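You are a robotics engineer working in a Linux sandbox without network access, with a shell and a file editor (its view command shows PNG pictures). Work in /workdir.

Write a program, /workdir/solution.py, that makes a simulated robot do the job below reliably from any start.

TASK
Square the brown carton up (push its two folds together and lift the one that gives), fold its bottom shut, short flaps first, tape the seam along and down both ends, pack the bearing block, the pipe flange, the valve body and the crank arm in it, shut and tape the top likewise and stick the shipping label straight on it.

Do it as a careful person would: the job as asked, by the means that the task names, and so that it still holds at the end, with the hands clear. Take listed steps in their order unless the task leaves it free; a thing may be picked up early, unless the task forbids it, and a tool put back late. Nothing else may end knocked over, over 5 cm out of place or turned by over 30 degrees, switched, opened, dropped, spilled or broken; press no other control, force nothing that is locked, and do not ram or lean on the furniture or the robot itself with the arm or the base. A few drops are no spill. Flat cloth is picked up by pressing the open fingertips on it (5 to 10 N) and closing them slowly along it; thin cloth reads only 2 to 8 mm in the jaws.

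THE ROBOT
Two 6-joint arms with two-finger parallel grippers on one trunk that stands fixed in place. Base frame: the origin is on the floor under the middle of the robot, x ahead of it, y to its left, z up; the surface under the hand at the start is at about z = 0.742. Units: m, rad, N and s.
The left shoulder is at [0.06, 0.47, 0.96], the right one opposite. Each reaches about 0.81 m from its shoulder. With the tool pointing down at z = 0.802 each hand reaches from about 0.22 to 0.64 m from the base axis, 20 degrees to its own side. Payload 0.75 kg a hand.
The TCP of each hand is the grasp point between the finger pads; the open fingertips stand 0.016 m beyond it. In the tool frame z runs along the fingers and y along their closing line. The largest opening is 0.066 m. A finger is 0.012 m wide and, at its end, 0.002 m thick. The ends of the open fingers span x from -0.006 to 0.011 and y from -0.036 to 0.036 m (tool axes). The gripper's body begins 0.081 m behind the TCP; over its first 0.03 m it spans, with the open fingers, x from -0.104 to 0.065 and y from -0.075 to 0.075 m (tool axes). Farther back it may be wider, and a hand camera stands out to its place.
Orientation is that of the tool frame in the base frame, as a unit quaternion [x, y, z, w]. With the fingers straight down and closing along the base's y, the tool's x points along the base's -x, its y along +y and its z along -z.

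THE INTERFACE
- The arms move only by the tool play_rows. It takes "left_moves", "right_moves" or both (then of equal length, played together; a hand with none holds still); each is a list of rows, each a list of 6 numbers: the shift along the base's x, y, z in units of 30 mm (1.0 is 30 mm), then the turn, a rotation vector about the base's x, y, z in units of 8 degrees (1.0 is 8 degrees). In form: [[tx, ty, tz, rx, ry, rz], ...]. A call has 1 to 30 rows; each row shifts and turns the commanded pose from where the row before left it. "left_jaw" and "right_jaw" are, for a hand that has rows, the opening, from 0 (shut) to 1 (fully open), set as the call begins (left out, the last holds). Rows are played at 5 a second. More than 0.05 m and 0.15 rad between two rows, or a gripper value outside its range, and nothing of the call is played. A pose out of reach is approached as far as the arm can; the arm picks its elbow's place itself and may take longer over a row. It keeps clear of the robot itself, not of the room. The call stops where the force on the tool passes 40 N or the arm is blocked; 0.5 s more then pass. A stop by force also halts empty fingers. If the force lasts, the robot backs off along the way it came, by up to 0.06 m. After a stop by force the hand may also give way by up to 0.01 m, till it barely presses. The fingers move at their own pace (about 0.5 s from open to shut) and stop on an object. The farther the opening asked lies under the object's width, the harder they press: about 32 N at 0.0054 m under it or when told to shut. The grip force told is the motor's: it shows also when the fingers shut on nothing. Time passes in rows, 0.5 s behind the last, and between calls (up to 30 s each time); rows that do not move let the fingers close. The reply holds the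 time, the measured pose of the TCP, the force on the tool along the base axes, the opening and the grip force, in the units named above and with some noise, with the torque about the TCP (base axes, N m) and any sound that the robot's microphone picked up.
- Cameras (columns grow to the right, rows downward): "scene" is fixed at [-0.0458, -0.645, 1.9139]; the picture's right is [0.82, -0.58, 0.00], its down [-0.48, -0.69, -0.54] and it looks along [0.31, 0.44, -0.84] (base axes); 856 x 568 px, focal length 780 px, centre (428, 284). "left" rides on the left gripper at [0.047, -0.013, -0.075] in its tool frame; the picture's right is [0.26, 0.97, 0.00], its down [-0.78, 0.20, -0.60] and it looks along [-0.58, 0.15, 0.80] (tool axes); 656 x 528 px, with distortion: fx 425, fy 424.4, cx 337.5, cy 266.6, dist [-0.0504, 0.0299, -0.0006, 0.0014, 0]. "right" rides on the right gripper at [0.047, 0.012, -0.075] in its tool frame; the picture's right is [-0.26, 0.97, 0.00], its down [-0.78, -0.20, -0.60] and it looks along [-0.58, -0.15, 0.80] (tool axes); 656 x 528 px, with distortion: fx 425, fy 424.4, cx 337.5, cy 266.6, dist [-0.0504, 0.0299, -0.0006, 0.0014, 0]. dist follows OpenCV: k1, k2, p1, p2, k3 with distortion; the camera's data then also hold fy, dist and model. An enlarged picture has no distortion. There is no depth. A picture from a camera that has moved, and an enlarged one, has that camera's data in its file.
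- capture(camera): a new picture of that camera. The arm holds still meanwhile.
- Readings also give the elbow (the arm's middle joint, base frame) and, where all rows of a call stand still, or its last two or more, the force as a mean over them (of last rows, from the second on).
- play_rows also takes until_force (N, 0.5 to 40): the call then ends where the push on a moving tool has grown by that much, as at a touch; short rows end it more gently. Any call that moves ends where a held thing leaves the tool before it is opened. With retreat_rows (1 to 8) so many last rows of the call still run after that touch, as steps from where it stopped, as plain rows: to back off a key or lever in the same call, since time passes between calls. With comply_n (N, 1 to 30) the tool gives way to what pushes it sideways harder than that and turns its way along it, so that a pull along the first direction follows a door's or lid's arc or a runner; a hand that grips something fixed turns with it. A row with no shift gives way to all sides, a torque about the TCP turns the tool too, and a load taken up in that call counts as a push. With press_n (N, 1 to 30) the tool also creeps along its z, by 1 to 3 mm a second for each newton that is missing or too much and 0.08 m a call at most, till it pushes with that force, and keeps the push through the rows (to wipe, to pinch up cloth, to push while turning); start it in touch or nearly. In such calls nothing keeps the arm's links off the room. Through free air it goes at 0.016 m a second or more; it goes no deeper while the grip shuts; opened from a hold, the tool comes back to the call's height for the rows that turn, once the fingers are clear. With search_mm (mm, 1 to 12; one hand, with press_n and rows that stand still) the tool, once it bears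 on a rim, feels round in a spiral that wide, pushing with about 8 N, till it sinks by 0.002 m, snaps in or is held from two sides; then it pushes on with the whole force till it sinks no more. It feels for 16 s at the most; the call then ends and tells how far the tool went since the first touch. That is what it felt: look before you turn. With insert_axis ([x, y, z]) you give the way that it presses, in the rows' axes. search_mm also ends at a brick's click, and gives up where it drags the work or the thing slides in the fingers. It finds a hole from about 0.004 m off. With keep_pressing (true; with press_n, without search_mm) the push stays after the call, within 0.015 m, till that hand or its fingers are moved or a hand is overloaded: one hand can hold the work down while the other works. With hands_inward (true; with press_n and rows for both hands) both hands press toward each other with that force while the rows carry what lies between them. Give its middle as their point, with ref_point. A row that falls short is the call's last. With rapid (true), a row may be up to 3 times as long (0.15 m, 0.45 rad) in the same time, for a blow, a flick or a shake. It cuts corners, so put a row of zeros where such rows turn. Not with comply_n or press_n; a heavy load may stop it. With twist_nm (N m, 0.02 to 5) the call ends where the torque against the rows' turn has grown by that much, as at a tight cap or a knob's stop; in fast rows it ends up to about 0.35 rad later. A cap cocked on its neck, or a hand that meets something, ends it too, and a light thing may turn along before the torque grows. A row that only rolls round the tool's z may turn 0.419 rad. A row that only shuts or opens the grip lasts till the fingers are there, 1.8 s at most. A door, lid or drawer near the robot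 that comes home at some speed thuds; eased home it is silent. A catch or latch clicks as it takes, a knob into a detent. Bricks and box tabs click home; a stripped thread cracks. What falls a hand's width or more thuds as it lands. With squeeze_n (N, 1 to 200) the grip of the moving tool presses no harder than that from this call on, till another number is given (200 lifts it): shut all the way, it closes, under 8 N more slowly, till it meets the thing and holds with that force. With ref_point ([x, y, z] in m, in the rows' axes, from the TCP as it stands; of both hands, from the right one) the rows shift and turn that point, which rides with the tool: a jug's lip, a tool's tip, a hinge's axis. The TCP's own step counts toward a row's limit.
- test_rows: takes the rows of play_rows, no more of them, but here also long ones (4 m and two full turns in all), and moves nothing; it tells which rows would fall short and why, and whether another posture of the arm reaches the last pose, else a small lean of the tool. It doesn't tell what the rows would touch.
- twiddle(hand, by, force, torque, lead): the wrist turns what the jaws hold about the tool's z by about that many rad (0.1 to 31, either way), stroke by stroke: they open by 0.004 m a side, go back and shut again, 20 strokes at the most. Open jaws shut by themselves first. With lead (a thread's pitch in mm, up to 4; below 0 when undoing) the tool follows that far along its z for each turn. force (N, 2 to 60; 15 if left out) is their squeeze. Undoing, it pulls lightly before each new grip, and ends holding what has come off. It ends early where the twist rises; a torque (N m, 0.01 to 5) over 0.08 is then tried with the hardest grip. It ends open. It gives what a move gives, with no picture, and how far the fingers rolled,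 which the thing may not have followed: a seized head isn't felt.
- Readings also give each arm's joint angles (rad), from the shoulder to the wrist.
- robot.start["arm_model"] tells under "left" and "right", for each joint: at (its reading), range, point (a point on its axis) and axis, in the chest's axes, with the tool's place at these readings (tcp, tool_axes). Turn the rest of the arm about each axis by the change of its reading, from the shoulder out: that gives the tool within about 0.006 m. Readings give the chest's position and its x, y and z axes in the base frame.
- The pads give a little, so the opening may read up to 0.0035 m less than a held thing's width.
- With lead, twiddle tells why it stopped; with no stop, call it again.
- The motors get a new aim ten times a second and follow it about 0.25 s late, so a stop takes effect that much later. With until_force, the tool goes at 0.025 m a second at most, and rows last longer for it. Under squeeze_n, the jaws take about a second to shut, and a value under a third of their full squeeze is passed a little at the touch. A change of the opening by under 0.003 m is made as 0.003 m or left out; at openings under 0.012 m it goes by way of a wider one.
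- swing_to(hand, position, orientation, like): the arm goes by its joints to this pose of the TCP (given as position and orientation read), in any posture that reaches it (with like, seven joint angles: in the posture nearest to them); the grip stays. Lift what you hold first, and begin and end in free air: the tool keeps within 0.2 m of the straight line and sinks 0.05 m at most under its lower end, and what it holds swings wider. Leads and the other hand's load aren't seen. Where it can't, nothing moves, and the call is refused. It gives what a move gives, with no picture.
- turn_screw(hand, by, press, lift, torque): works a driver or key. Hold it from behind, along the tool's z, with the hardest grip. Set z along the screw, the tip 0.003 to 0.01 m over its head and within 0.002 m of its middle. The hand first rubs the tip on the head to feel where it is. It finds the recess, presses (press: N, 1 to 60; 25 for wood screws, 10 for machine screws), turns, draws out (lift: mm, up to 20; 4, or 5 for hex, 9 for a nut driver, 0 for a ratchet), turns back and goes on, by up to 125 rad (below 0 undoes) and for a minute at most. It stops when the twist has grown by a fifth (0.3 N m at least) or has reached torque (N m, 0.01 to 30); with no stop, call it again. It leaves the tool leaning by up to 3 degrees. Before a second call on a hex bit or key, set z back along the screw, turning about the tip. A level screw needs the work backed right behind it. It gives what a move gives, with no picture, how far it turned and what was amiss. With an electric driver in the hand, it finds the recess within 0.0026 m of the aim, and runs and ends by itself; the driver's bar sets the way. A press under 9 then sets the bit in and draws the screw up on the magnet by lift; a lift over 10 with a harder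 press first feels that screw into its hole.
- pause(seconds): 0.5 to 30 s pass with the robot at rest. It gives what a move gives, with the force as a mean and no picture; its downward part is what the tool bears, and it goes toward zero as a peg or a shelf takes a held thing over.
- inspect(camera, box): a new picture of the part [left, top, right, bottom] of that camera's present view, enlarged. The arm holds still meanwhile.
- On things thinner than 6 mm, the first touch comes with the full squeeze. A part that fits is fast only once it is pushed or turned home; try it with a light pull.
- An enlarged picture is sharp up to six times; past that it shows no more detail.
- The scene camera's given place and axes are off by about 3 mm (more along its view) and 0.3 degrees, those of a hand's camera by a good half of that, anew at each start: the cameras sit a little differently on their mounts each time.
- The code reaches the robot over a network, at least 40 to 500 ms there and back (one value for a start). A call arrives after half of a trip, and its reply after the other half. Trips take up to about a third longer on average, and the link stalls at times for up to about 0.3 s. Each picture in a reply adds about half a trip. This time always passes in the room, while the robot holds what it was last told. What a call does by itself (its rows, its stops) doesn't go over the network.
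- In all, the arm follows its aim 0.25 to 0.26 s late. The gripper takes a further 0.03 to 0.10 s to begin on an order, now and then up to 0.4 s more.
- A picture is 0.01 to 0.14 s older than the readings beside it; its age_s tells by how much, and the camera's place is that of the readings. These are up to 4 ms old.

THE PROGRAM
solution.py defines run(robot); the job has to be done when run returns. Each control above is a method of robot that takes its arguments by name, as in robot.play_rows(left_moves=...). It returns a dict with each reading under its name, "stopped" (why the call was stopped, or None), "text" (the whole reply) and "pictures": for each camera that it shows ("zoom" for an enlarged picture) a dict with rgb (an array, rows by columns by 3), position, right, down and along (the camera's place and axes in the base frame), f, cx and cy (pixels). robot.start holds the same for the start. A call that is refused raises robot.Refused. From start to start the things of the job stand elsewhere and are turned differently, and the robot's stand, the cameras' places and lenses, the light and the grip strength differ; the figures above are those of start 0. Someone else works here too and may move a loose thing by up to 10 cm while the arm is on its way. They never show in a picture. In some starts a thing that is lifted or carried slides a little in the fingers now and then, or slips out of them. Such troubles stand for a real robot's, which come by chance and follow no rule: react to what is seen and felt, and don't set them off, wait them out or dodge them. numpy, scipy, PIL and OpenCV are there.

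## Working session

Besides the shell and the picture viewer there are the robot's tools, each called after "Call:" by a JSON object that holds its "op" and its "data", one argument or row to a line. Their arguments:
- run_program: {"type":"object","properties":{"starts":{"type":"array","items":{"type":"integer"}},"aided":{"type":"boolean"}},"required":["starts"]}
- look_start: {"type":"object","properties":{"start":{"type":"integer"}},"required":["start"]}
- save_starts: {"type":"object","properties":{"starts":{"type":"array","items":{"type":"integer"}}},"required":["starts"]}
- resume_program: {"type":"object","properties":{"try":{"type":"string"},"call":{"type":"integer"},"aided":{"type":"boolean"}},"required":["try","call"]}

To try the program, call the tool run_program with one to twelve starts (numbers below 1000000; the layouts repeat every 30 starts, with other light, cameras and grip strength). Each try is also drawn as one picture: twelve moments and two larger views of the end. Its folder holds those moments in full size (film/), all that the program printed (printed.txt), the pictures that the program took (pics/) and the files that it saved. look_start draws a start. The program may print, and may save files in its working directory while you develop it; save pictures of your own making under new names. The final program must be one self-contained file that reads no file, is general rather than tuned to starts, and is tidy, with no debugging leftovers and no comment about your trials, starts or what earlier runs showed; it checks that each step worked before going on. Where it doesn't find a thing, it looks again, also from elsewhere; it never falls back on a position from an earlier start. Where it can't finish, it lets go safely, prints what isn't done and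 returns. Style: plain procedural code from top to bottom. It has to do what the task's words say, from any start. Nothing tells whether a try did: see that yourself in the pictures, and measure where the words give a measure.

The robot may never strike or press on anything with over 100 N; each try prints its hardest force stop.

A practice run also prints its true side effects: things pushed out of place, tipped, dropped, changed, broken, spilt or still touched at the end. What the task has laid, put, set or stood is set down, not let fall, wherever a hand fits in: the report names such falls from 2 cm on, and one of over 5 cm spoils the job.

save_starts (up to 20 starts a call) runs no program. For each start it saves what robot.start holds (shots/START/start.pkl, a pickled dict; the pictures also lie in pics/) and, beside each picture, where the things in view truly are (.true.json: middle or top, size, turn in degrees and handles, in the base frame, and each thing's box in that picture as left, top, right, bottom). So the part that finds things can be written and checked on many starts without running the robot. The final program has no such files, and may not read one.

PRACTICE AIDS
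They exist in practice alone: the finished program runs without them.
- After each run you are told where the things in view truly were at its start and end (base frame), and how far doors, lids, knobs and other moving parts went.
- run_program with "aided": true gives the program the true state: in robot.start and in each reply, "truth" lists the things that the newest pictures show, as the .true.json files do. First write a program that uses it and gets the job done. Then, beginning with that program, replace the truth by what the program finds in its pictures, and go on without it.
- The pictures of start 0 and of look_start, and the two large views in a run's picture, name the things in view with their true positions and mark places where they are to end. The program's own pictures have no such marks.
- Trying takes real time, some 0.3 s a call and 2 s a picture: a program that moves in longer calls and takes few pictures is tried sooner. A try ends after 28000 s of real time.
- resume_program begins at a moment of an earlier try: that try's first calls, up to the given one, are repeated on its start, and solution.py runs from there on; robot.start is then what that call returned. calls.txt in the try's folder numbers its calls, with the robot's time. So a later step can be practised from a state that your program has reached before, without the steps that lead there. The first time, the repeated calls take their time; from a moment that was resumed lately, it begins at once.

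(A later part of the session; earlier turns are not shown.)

Call:
{"op": "resume_program", "data": {
  "try": "085_start1",
  "call": 227,
  "aided": true
}}

```text
start 1: the program ran to its end; ended at 674 s after 172 calls; force stops 0; side effects: none; picture: runs/094_start1/film.png
truly, at the start (base frame, m): brown carton middle [0.473, 0.07, 0.744], turned -94.0 degrees; bearing block middle [0.339, 0.483, 0.754], turned -94.0 degrees; brown carton inside top [0.428, 0.073, 0.82], turned -94.0 degrees; pipe flange middle [0.317, -0.331, 0.756], turned 78.0 degrees; valve body middle [0.346, 0.31, 0.757], turned 95.0 degrees; crank arm middle [0.289, -0.498, 0.752], turned 91.0 degrees; shipping label middle [0.474, 0.306, 0.815], turned -95.0 degrees; brown carton back bottom flap middle [0.373, -0.073, 0.753], turned to 0.0 degrees (shut 90.0, open 0.0); brown carton back wall middle [0.462, -0.08, 0.753], turned to 178.0 degrees (shut 90.0, open 0.0); brown carton front bottom flap middle [0.384, 0.076, 0.744], turned to 0.0 degrees (shut 90.0, open 0.0); brown carton back top flap middle [0.55, -0.086, 0.753], turned to 0.0 degrees (shut 90.0, open 0.0); label feeder middle [0.5, 0.304, 0.777], turned -95.0 degrees; brown carton left bottom flap middle [0.39, 0.111, 0.75], turned to 0.0 degrees (shut 90.0, open 0.0); brown carton left wall middle [0.475, 0.105, 0.75], turned to 2.0 degrees (shut 90.0, open 0.0); brown carton front top flap middle [0.561, 0.063, 0.744], turned to 0.0 degrees (shut 90.0, open 0.0); brown carton left top flap middle [0.56, 0.099, 0.75], turned to 0.0 degrees (shut 90.0, open 0.0)
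truly, at the end (base frame, m): brown carton middle [0.411, -0.001, 0.868], turned 155.0 degrees; bearing block middle [0.339, 0.483, 0.754], turned -94.0 degrees; brown carton inside top [0.378, -0.07, 0.913], turned 155.0 degrees; pipe flange middle [0.317, -0.331, 0.756], turned 78.0 degrees; valve body middle [0.346, 0.31, 0.757], turned 95.0 degrees; crank arm middle [0.289, -0.498, 0.752], turned 91.0 degrees; shipping label middle [0.474, 0.306, 0.815], turned -95.0 degrees; brown carton right bottom flap middle [0.308, -0.04, 0.914], turned to 92.4 degrees (shut 90.0, open 0.0); brown carton back bottom flap middle [0.357, -0.103, 0.919], turned to 89.8 degrees (shut 90.0, open 0.0); brown carton right wall middle [0.274, -0.022, 0.868], turned to 87.7 degrees (shut 90.0, open 0.0); brown carton back wall middle [0.341, -0.138, 0.868], turned to 92.3 degrees (shut 90.0, open 0.0); brown carton front bottom flap middle [0.395, -0.035, 0.919], turned to 90.2 degrees (shut 90.0, open 0.0); brown carton left bottom flap middle [0.443, -0.099, 0.915], turned to 89.9 degrees (shut 90.0, open 0.0); brown carton right top flap middle [0.274, -0.022, 0.784], turned to -0.0 degrees (shut 90.0, open 0.0); brown carton back top flap middle [0.341, -0.137, 0.78], turned to 1.4 degrees (shut 90.0, open 0.0); brown carton left wall middle [0.477, -0.116, 0.868], turned to 87.7 degrees (shut 90.0, open 0.0)
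truly, parts that move: brown carton back bottom flap turns from 90 (shut) to 0 (open) degrees: 0 at the start, 0 to 90.4 on the way, 89.8 at the end; brown carton back wall turns from 90 (shut) to 0 (open) degrees: 178 at the start, 92.3 to 178 on the way, 92.3 at the end; brown carton front bottom flap turns from 90 (shut) to 0 (open) degrees: 0 at the start, 0 to 90.3 on the way, 90.2 at the end; brown carton back top flap turns from 90 (shut) to 0 (open) degrees: 0 at the start, -0.3 to 2.2 on the way, 1.4 at the end; brown carton left bottom flap turns from 90 (shut) to 0 (open) degrees: 0 at the start, 0 to 90.9 on the way, 89.9 at the end; brown carton left wall turns from 90 (shut) to 0 (open) degrees: 2 at the start, 2 to 87.7 on the way, 87.7 at the end; brown carton front top flap turns from 90 (shut) to 0 (open) degrees: 0 at the start, -2.1 to 1.6 on the way, -1.6 at the end; brown carton left top flap turns from 90 (shut) to 0 (open) degrees: 0 at the start, 0 to 0 on the way, -0 at the end
```

```bash
cd /workdir; cut -c1-100 runs/094_start1/log.txt | sed 's/ fbf.*//;s/\[\[.*//' | grep -v "^n \|^span"
```

```text
spot tape gun [0.5154, -0.3812, 0.0197] 0.7763 0.9871
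raise 0.4276
swung [0.419, 0.007, 0.868] 148.0 90
stood [0.419, 0.007, 0.868] 148.0 90
grip [-4.0305, -0.5733, 5.1277] [-0.4145, -0.076, -0.2181] 39.0764 
r -147 -5 -52 L0 P 0.0 0.0 lag 0 4 2 [y -8 t89]
grip [-0.7055, -0.3431, 1.1091] [0.0838, -0.678, -0.1937] 39.7526 
r -137 -5 -52 L0 P 0.0 0.0 lag 1 2 1 [y -5 t89]
r -125 -5 -52 L0 P 1.3 0.0 lag 4 -2 -0 [y 3 t88]
r -125 -5 -52 L0 P 4.5 0.0 lag -17 -1 0 [y 0 t88] rip
r -125 -5 -43 L0 P 4.5 0.6 lag -18 -1 2 [y 1 t88]
r -125 -5 -34 L-1 P 4.5 0.8 lag -18 -1 1 [y -1 t88] rip
r -125 -6 -25 L-1 P 4.5 0.9 lag -18 -1 1 [y 0 t88]
r -125 -6 -16 L-2 P 4.5 1.0 lag -18 1 1 [y -4 t89] rip
far [0.419, 0.007, 0.868] 148.0 90
r -127 -5 -16 L-2 P 0.0 0.0 lag 2 -3 -0 [y -3 t90]
r -107 -5 24 L-3 P 0.0 0.0 lag 2 0 -0 [y -5 t90]
grip [-2.4833, -0.2382, 0.4408] [-0.0362, -0.9113, -0.5974] 40.6585 
r -107 -5 24 L-3 P 0.0 0.0 lag 1 2 3 [y -3 t89]
r -107 -5 12 L-3 P -0.0 -1.8 lag -1 -2 4 [y 0 t88]
r -107 -5 12 L-3 P -0.0 -6.0 lag -3 -6 6 [y 2 t88] rip
r -98 -5 12 L-3 P 0.0 -6.0 lag 4 -6 6 [y 4 t88]
r -89 -7 12 L-3 P 0.3 -6.0 lag 0 -6 6 [y 1 t88] rip
r -80 -9 12 L-3 P 0.4 -6.0 lag 0 -5 6 [y -2 t88] rip
r -71 -9 12 L-4 P 0.4 -6.0 lag -1 -6 5 [y -1 t88]
r -62 -10 12 L-4 P 0.3 -6.0 lag -2 -7 5 [y -2 t88] rip
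r -53 -11 12 L-4 P 0.1 -6.0 lag 1 -6 5 [y 0 t87]
r -44 -11 12 L-4 P 0.2 -6.0 lag 1 -6 5 [y -2 t88] rip
r -35 -11 12 L-5 P 0.3 -6.0 lag -0 -6 5 [y -3 t88]
r -26 -10 12 L-5 P 0.3 -6.0 lag 2 -5 5 [y -2 t88]
r -17 -10 12 L-5 P 0.4 -6.0 lag -0 -5 5 [y -2 t88] rip
r -8 -10 12 L-5 P 0.4 -6.0 lag -1 -5 4 [y -2 t88] rip
r 0 -10 12 L-6 P 0.3 -6.0 lag 1 -5 5 [y -1 t88]
r 9 -10 12 L-6 P 0.4 -6.0 lag -2 -5 4 [y -2 t88] rip
middle [0.419, 0.007, 0.868] 148.0 90
left off [0.419, 0.007, 0.868] 148.0 90
left on [0.419, 0.007, 0.868] 148.0 90
r 18 -10 12 L-6 P 0.0 -6.0 lag 4 -5 4 [y -1 t88]
r 27 -10 12 L-6 P 0.4 -6.0 lag 1 -4 4 [y -1 t88]
r 36 -9 12 L-7 P 0.5 -6.0 lag 0 -5 4 [y -0 t88] rip
r 45 -9 12 L-7 P 0.5 -6.0 lag -2 -5 4 [y -1 t88] rip
r 54 -10 12 L-7 P 0.3 -6.0 lag -2 -6 4 [y 0 t88]
r 63 -10 12 L-7 P 0.2 -6.0 lag 1 -5 4 [y -1 t88]
r 72 -10 12 L-8 P 0.3 -6.0 lag -2 -4 3 [y -1 t88] rip
r 81 -9 12 L-8 P 0.1 -6.0 lag 2 -5 3 [y -0 t88]
r 90 -10 12 L-8 P 0.3 -6.0 lag 0 -5 3 [y -0 t88] rip
r 90 -5 14 L-8 P 0.0 0.0 lag -1 -1 -1 [y 1 t89]
r 137 -5 -7 L-77 P 0.0 0.0 lag 0 -4 -1 [y 3 yaw -1]
edge [0.419, 0.006, 0.868] 148.0 90
grip [-0.7938, -0.0507, 0.1586] [-0.6027, -0.1145, 0.7171] 40.7881 
r 137 -5 -7 L-77 P 0.0 0.0 lag 0 -4 -1 [y 3 yaw -1]
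r 125 -5 -7 L-77 P -1.0 -0.0 lag 5 -6 -3 [y 7 yaw -2] rip
r 125 -5 -7 L-77 P -3.4 -0.0 lag 6 -7 -4 [y 7 yaw -2]
r 125 -5 -16 L-75 P -3.4 -0.6 lag 7 -7 -3 [y 6 yaw -2] rip
r 125 -8 -24 L-74 P -3.4 -0.9 lag 7 -7 -2 [y 3 yaw -2]
r 125 -10 -33 L-72 P -3.4 -1.0 lag 8 -8 -3 [y 0 yaw -2]
r 125 -11 -43 L-71 P -3.4 -1.3 lag 8 -8 -2 [y 2 yaw -3] rip
near [0.419, 0.006, 0.868] 148.0 90
grip [0.0577, -0.1816, -0.0058] [-0.6062, -0.0415, 1.8819] 40.8466 
r 125 -5 -58 L-62 P -3.0 -1.0 lag 7 -7 -2 [y 5 yaw -2]
r 125 -5 -58 L-52 P -3.0 -1.0 lag 10 -8 -2 [y 12 yaw -4]
r 125 -5 -58 L-46 P -3.0 -1.0 lag 13 -7 -0 [y 14 yaw -5]
r 125 -5 -58 L-41 P -3.0 -1.0 lag 13 -7 -1 [y 17 yaw -6] snap
r 160 -5 -58 L-41 P 0.0 0.0 lag 1 -6 -0 [y 13 yaw -4]
r 150 24 50 L-30 P 0.0 0.0 lag -3 -3 -0 [y 35 t88]
off [0.42, 0.007, 0.868] 148.0 90
grip [2.7619, 0.211, -2.5837] [0.2553, -13.9537, -0.6306] 54.7973 
lay 0.3631
nose [0.42, 0.007, 0.868] 148.0 90
laid [-0.8614, -1.4216, 0.9861, -2.4386, 1.6444, -5.6915]
laid [0.42, 0.007, 0.868] 148.0 90
carton is bottom up [0.3753, -0.0588] [58.2, 87.8, 85.8, 86.4] 0.88
taped [0.42, 0.007, 0.868] 148.0 90
end view -1 1.2106 [25.0, 104.5877, 228.9642] 0.2085 [1.2408, 1.4468, 2.1922]
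end view 1 1.3155 [25.0, 0.0, 45.0] 0.25 [1.4154, 1.5148, 1.5]
taped True
== saved tape1 call 346 t 585.6
cpu 4.2
shift [1.0, 1.0]
held [0.42, 0.008, 0.868] 148.0 90
down [0.392, 0.008, 0.868] 155.0 90
carton is bottom up [0.3566, -0.0628] [65.5, 87.6] 0.86
turn over 1 left [0.8746, 1.0]
turn over 1 right [1.0, 0.3828]
turn over -1 left [1.0, 1.0]
turn over -1 right [1.0, 0.4619]
held [0.392, 0.009, 0.868] 155.0 90
down [0.411, -0.001, 0.868] 155.0 90
carton is upright [0.3756, -0.0702] [65.5, 87.8, -8.2, 1.0, 1.6, -0.3] 0.77
== saved over call 399 t 672.4
cpu 1.2
```

```bash
cd /workdir; wc -l src/*.py; grep span runs/094_start1/log.txt | head -50; ls runs/094_start1
```

```text
   275 src/carton.py
   131 src/dev.py
    44 src/dev0.py
   186 src/flaps.py
   126 src/geom.py
   276 src/gun.py
   143 src/label.py
   109 src/main.py
   400 src/motion.py
   116 src/parts.py
    27 src/seam.py
   235 src/square.py
   103 src/survey.py
   152 src/things.py
   312 src/vision.py
  2635 total
span 0.0022 [-1.085, -0.5048, 3.4502] [0.1061, -0.8566, 0.1431]
span 0.0019 [0.8223, -1.4268, 3.0429] [2.1457, -2.1846, 0.5652]
span 0.0019 [0.6532, -0.3131, 2.6291] [2.0118, -0.9419, 0.7496]
span 0.002 [1.4775, -0.5355, 2.2501] [3.3367, -1.4268, 0.6135]
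span 0.0024 [0.9633, -0.8411, 2.3694] [3.0683, -1.2323, 0.8659]
span 0.0014 [-2.1082, 0.0016, 2.5371] [0.8588, -2.1241, 0.5235]
span 0.0013 [-0.6531, -0.0815, 2.6736] [2.3618, -2.4162, -0.8696]
span 0.0015 [-0.7084, 0.9704, 1.2753] [5.5837, -2.6392, -0.3418]
span 0.0017 [0.2552, 1.019, 1.9211] [5.1389, -1.6695, 1.439]
span 0.0009 [1.4992, 1.9167, 0.4587] [3.7289, -0.0924, 4.4447]
span 0.0011 [1.985, 1.0345, 1.0332] [3.7772, -0.1769, 2.0271]
span 0.0007 [-0.4195, 1.2498, -1.7071] [2.1191, -0.4681, 0.6922]
span 0.0007 [-3.2247, 2.0157, -8.2546] [1.7763, -0.6293, 0.5286]
span -0.0001 [1.6007, 1.8243, -7.1093] [2.8282, 0.4089, 0.5975]
span -0.0003 [0.096, 1.8938, -1.2934] [3.4456, -0.2347, 2.7775]
span -0.0001 [1.0225, 0.9168, -0.3482] [2.2807, -0.3443, 2.8172]
span 0.0005 [0.2667, 0.8235, -0.6958] [2.8225, -0.6985, 1.827]
span 0.0014 [-0.7687, 0.9775, -5.236] [3.3129, -0.8013, 1.3699]
span 0.0017 [-4.0598, 1.043, -11.5392] [1.6712, -1.6152, 0.0806]
span 0.0019 [-4.9971, 1.1726, -12.0347] [1.9025, -1.8864, -0.4014]
span 0.0015 [-2.9518, 1.3063, -6.9918] [2.3017, -1.1577, -0.8312]
box_bo.pkl
calls.txt
f_001.png
f_002.png
f_003.png
f_004.png
f_005.png
f_006.png
f_007.png
f_008.png
f_009.png
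f_010.png
film
film.png
log.txt
pics
printed.txt
s_029_swung.png
s_030_stood.png
s_031_far.png
s_032_middle.png
s_033_left off.png
s_034_left on.png
s_035_edge.png
s_036_near.png
s_037_off.png
s_038_nose.png
s_039_laid.png
s_040_taped.png
s_041_held.png
s_042_down.png
s_043_held.png
s_044_down.png
s_v_boa.png
s_v_bob.png
solution.py
state_over.pkl
state_tape1.pkl
t_bo.png
view_boa.pkl
view_bob.pkl
```

```bash
cd /workdir; cat src/carton.py
```

```text
from survey import *

# ---------------------------------------------------------------- finding the carton in any stance

FLAP_KEYS = [(wall, end) for end in (-1, 1) for wall in WALLS]
SHUT = np.pi / 2


def carton_state(stance, x, y, yaw, fold=np.pi / 2, flaps=None):
    return {"stance": stance, "place": vec(x, y, yaw), "fold": fold, "flaps": dict(flaps or {})}


def middle_frame(box):
    """Frame in the middle between the walls, with the axes of the carton's own."""
    x, y, yaw = box["place"]
    tip_, z = {"lying": (0.0, BOARD + WIDTH / 2 * np.sin(box["fold"])), "bottom up": (-np.pi / 2, HALF_LONG + FLAP),
               "upright": (-np.pi / 2, HALF_LONG + BOARD / 2)}[box["stance"]]
    return pose((x, y, MAT_Z + z), rz(yaw - np.pi / 2) @ rot(EX * tip_))


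def front_frame(box):
    return middle_frame(box) @ pose(-WIDTH / 2 * vec(np.cos(box["fold"]), 0, np.sin(box["fold"])))


def box_solids(box):
    return carton_solids(front_frame(box), box["fold"], box["flaps"])


def surface_points(solids, count=5):
    """Points spread through a set of blocks."""
    share = np.random.default_rng(0).uniform(0.04, 0.96, (len(solids), count * count, 3))
    return (solids[:, :1] + np.einsum("kni,kij->knj", share, solids[:, [4, 2, 1]] - solids[:, :1])).reshape(-1, 3)


def best_place(views, name, points, centre, shifts, turns):
    """The shift and turn about the centre that put the most of the points on the colour in all views, and that share."""
    best = (-1.0, None, None)
    for turn in turns:
        moved = ((points - centre) @ rz(turn).T + centre)[None] + shifts[:, None]
        total = 0.0
        for view in views:
            known = np.where(view["hidden"] > 0, np.float32(0.6), colour(view, name))
            total = total + sample(cv2.copyMakeBorder(known, 1, 1, 1, 1, cv2.BORDER_CONSTANT, value=0.5), project(view, moved) + 1).mean(1)
        total = total / len(views) - 0.05 * np.linalg.norm(shifts, axis=1) - 0.01 * abs(turn)
        best = max(best, (total.max(), shifts[np.argmax(total)], turn), key=lambda b: b[0])
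    return best[1], best[2], best[0]


def shift_grid(span, step):
    line = np.arange(-round(span / step), round(span / step) + 1) * step
    return np.array([(x, y, 0.0) for x in line for y in line])


def searched(box, views):
    """The carton moved to where the views show its colour."""
    shift, turn, _ = best_place(views, "card", surface_points(box_solids(box), 3), middle_frame(box)[:3, 3], shift_grid(0.13, 0.013), np.arange(-40, 41, 8) * DEG)
    return box | {"place": box["place"] + (*shift[:2], turn)}


def fit_carton(S, box, views, loose=(), fold_spread=0.1):
    """Fit the carton's place, the angle of its walls and of the loose flaps. Returns it and the share of its outline that agrees."""
    def state(x):
        return carton_state(box["stance"], *x[:4], box["flaps"] | dict(zip(loose, x[4:])))

    start = np.concatenate([box["place"], [box["fold"]], [box["flaps"].get(key, 0.0) for key in loose]])
    sigma = np.concatenate([vec(0.03, 0.03, 0.15, fold_spread), np.full(len(loose), 0.3)])
    x, _, counts = fit_outlines(S, lambda x: [("card", box_solids(state(x)))], start, sigma, views, (30, 20, 12, 8, 5, 4), 8)
    return state(x), counts[:, 1].sum() / max(counts[:, 0].sum(), 60)


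def lookout(hand, target, swing=0.0, distance=0.40):
    """A pose on the hand's own side from which its camera sees the target."""
    bearing = np.arctan2(*(target - shoulder(hand))[1::-1]) + swing
    return viewing_pose(hand, target, distance, leaning(15 * DEG, bearing, bearing + np.pi / 2))


def find_carton(S, *guesses, hands=HANDS, loose=(), fold_spread=0.1):
    """Look at the carton with these hands and the scene camera, from other places too if the first pictures don't settle it."""
    best = (guesses[0], 0.0)
    for swing in (0.0, 25 * DEG, -20 * DEG):
        target = middle_frame(best[0] if best[1] > 0.4 else guesses[0])[:3, 3]
        travel(S, **{hand: lookout(hand, target, SIDE[hand] * swing) for hand in hands}, floor=1.03, jaws={hand: JAW for hand in hands})
        rest(S)
        views = [look(S, hand) for hand in hands] + [look_closely(S, target + block((-0.17, -0.2, -0.1), (0.17, 0.2, 0.14)))]
        for moved in (lambda guess: guess, lambda guess: searched(guess, views), lambda guess: guess | {"place": best[0]["place"]}):
            if best[1] < 0.82:
                best = max([best] + [fit_carton(S, moved(guess), views, loose, fold_spread) for guess in guesses], key=lambda fit: fit[1])
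        note("carton is", best[0]["stance"], best[0]["place"][:2], np.round(vec(best[0]["place"][2], best[0]["fold"], *(best[0]["flaps"][key] for key in loose)) / DEG, 1), round(best[1], 2))
        show_fit(views, [("card", box_solids(best[0]))])
        if best[1] > 0.65:
            break
    if best[1] < 0.45:
        raise Trouble("the carton can't be made out")
    S["box"] = best[0]
    return best[0]


# ---------------------------------------------------------------- standing the carton on end


def roof_grip(box, along, rolled):
    """The fingers reach over the upper long flap and pinch the wall behind its crease."""
    return front_frame(box) @ wall_frames(box["fold"])["back"] @ pose((along, -HALF_LONG - 0.001, -BOARD / 2), axes(EY, -EZ if rolled else EZ))


def standing_poses(box, goal, along, rolled):
    """The hand's way from the lying carton's roof to where the carton stands with that end up."""
    first, last = roof_grip(box, along, rolled), roof_grip(goal | {"fold": box["fold"]}, along, rolled)
    pitch, yaw = -np.pi / 2 * middle_frame(box)[:3, 0], goal["place"][2] - box["place"][2]
    poses = [shifted(first, -0.115 * first[:3, 2] + 0.10 * EZ), shifted(first, -0.115 * first[:3, 2]), first, shifted(first, 0.05 * EZ)]
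    for s in np.linspace(0, 1, 9)[1:]:
        drop = (2 * HALF_LONG + FLAP) * np.sin(s * np.pi / 2) + (WIDTH + BOARD) * np.cos(s * np.pi / 2)
        p = first[:3, 3] + s * (last[:3, 3] - first[:3, 3])
        poses.append(pose((p[0], p[1], MAT_Z + drop + 0.05), rz(s * s * yaw) @ rot(s * pitch) @ first[:3, :3]))
    return poses + [last, shifted(last, 0.11 * EZ)]


def stand_on_end(S, box, goal):
    """Take the lying carton by its roof and stand it up with its near end on top. Returns whether it stayed in the hand."""
    ways = [(hand, standing_poses(box, goal | {"place": goal["place"] - (0, 0, back)}, along, rolled))
            for hand in HANDS for back in (0, np.pi) for along in (0, -0.05, 0.05) for rolled in (False, True)]
    hand, poses = max(ways, key=lambda way: min(0.7, ease(*way)[0]))
    note("stand", hand, ease(hand, poses)[0])
    other = HANDS[1 - HANDS.index(hand)]
    travel(S, **{hand: poses, other: parked(other)}, floor=0.96, jaws={hand: 0.05})
    go(S, hand, poses[1])
    settle(S, hand)
    go(S, hand, poses[2], step=0.015)
    settle(S, hand, within=0.003)
    peek(S, "in")
    note("width", set_jaw(S, hand, 0.0, 5))
    go(S, hand, poses[3], step=0.012)
    peek(S, "up")
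    go(S, hand, poses[4:8], step=0.02, turn=0.1)
    peek(S, "half")
    go(S, hand, poses[8:-2], step=0.02, turn=0.1)
    note("width", width(S, hand))
    go(S, hand, shifted(poses[-2], 0.012 * EZ), step=0.012)
    settle(S, hand)
    peek(S, "over")
    feel(S, hand, -EZ, 0.024, behind=0.002)
    note("down", lag(S, hand), tool(S, hand)[:3, 3] - poses[-2][:3, 3])
    peek(S, "down")
    set_jaw(S, hand, 0.035)
    go(S, hand, shifted(S["aim"][hand], 0.115 * EZ), step=0.02)
    peek(S, "free")


# ---------------------------------------------------------------- turning the carton over between two hands

SIDE_GRIP = vec(0, 0.034, 0)


def bearing_of(v):
    return np.arctan2(v[1], v[0])


def flipping_frames(box, goal, sense):
    """Frames on the line between the hands, as the carton goes up, over and down, with the share of the turn."""
    start, end = middle_frame(box) @ pose(SIDE_GRIP), middle_frame(goal) @ pose(-SIDE_GRIP)
    corners = block((-LENGTH / 2, -HALF_LONG - BOARD, 0), (LENGTH / 2 + BOARD, HALF_LONG + FLAP, 0)) - SIDE_GRIP
    frames = []
    for s in np.linspace(0, 1, 15):
        R = rz(s * (goal["place"][2] - box["place"][2])) @ start[:3, :3] @ rz(sense * s * np.pi)
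        p = start[:3, 3] + s * (end[:3, 3] - start[:3, 3])
        frames.append((pose((p[0], p[1], MAT_Z + 0.022 - (corners @ R[2]).min()), R), s))
    return [(start, 0.0)] + frames + [(pose(end[:3, 3], frames[-1][0][:3, :3]), 1.0)]


def inward_of(hand, T):
    return -SIDE[hand] * T[:3, 2]


def side_poses(hand, frames, tilt, aside, closing, turning):
    """A hand's fingertips on its long wall all the way: two of them that turn with the carton, or both as one pivot."""
    poses = []
    for T, s in frames:
        inward = inward_of(hand, T)
        if turning:
            across = T[:3, :3] @ vec(np.cos(closing), np.sin(closing), 0)
            down = T[:3, :3] @ vec(-np.sin(closing), np.cos(closing), 0) * np.sign(np.cos(closing))
            roll = tilt * np.cos(s * np.pi) + aside
            R = axes(np.cos(roll) * inward + np.sin(roll) * down, across)
        else:
            R = leaning(np.pi / 2 - tilt, bearing_of(inward) + aside, bearing_of(inward) + aside + closing)
        poses.append(tip_pose(T[:3, 3] - inward * (WIDTH / 2 + BOARD + 0.005 * abs(R[:, 0] @ inward)), R))
    return poses


def obstacles(S, *but):
    """Blocks round the things that lie on the bench."""
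    return np.concatenate([solids for name, solids in S["solids"].items() if name not in but])


def room_over_bench(S, T, opening=0.0):
    """How far the hand keeps from the bench and from the things on it."""
    solids = at(T, hand_solids(opening))
    lowest = solids[2:, :, 2].min()
    return lowest - MAT_Z if lowest > 0.85 else min(lowest - MAT_Z, clearance(solids, obstacles(S)))


def plan_side(S, hand, frames, turning):
    def room(poses):
        worst = 1.0
        for k in (0, -1, -3, -5, 3):
            body, T, inward = at(poses[k], hand_solids(0.0)[2:].reshape(-1, 3)), frames[k][0], inward_of(hand, frames[k][0])
            off = (T[:3, 3] - body) @ inward - WIDTH / 2 - BOARD
            worst = min(worst, off.min() / 0.02, room_over_bench(S, shifted(poses[k], -0.01 * inward), JAW * turning) / 0.025)
        return worst

    def square_on(poses):
        return (0.45 - max(abs(T[:3, 0] @ inward_of(hand, F)) for T, (F, _) in zip(poses, frames))) / 0.03

    turns = [(t, a, c) for t, a in ((20, 0), (20, 4), (20, -4), (24, 0)) for c in (0, 180, 20, 200, -20, 160)] if turning else [
        (t, a, c) for a in (0, 20, -20, 35, -35) for t in (35, 45, 25) for c in (0, 180, 30, 210, -30, 150, 60, 240, -60, 120, 90, -90)]
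    return best_of((side_poses(hand, frames, *vec(*turn) * DEG, turning) for turn in turns), square_on, lambda poses: ease(hand, poses[::2])[0] / 0.7, room)


def plan_turn_over(S, box, goal):
    plans = []
    for sense in (1, -1):
        frames = flipping_frames(box, goal, sense)
        for turner in HANDS:
            sides = {hand: plan_side(S, hand, frames, hand == turner) for hand in HANDS}
            plans.append((min(side[1] for side in sides.values()), turner, frames, {hand: side[0] for hand, side in sides.items()}))
            note("turn over", sense, turner, [side[1] for side in sides.values()])
    return max(plans, key=lambda plan: plan[0])


def carry_between(S, frames, poses, turner=None, force=6.0):
    """Squeeze the carton between the hands and take it through the frames. Returns whether it stayed between them."""
    def apart(k, out, up=0.0):
        return [shifted(poses[hand][k], up * EZ - out * inward_of(hand, frames[k][0])) for hand in HANDS]

    def squeeze(k, newton):
        S["push"] = {hand: newton * inward_of(hand, frames[k][0]) for hand in HANDS}

    def held():
        note("span", np.linalg.norm(tip(S, "left") - tip(S, "right")) - WIDTH - 2 * BOARD, lag(S, "left")[:3] * 1000, lag(S, "right")[:3] * 1000)
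        return abs(np.linalg.norm(tip(S, "left") - tip(S, "right")) - WIDTH - 2 * BOARD) < 0.016

    travel(S, *apart(0, 0.045, 0.12), floor=0.96, jaws={hand: JAW * (hand == turner) for hand in HANDS})
    move(S, *apart(0, 0.03, 0.01))
    move(S, *apart(0, 0.012), step=0.01)
    settle(S, *HANDS)
    move(S, *apart(0, 0.0), step=0.004)
    squeeze(0, force)
    follow(S, *([T] * 4 for T in apart(0, 0.0)))
    peek(S, "held")
    for k in range(1, len(frames)):
        kept = held()
        if not kept:
            break
        squeeze(k, force)
        move(S, *apart(k, 0.0, -0.004 * (turner is not None and k == len(frames) - 1)), step=0.008, turn=0.08)
    squeeze(k, 0.0)
    move(S, *(shifted(S["aim"][hand], -0.015 * inward_of(hand, frames[k][0]) + 0.008 * EZ) for hand in HANDS), step=0.005)
    peek(S, "down")
    move(S, *(shifted(S["aim"][hand], 0.13 * EZ - 0.04 * inward_of(hand, frames[k][0])) for hand in HANDS))
    return kept


def turn_over(S, box, goal):
    _, turner, frames, poses = plan_turn_over(S, box, goal)
    return carry_between(S, frames, poses, turner)


def shift_carton(S, box, goal):
    """Slide the standing carton to a better place between the two hands."""
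    level = pose((0, -0.03 * (box["stance"] == "upright"), 0))
    first, last = middle_frame(box) @ level, middle_frame(goal) @ level
    frames = [(blend(first, last, s), s) for s in np.linspace(0, 1, 6)]
    sides = {hand: plan_side(S, hand, frames, False) for hand in HANDS}
    note("shift", [side[1] for side in sides.values()])
    return carry_between(S, frames, {hand: side[0] for hand, side in sides.items()})
```

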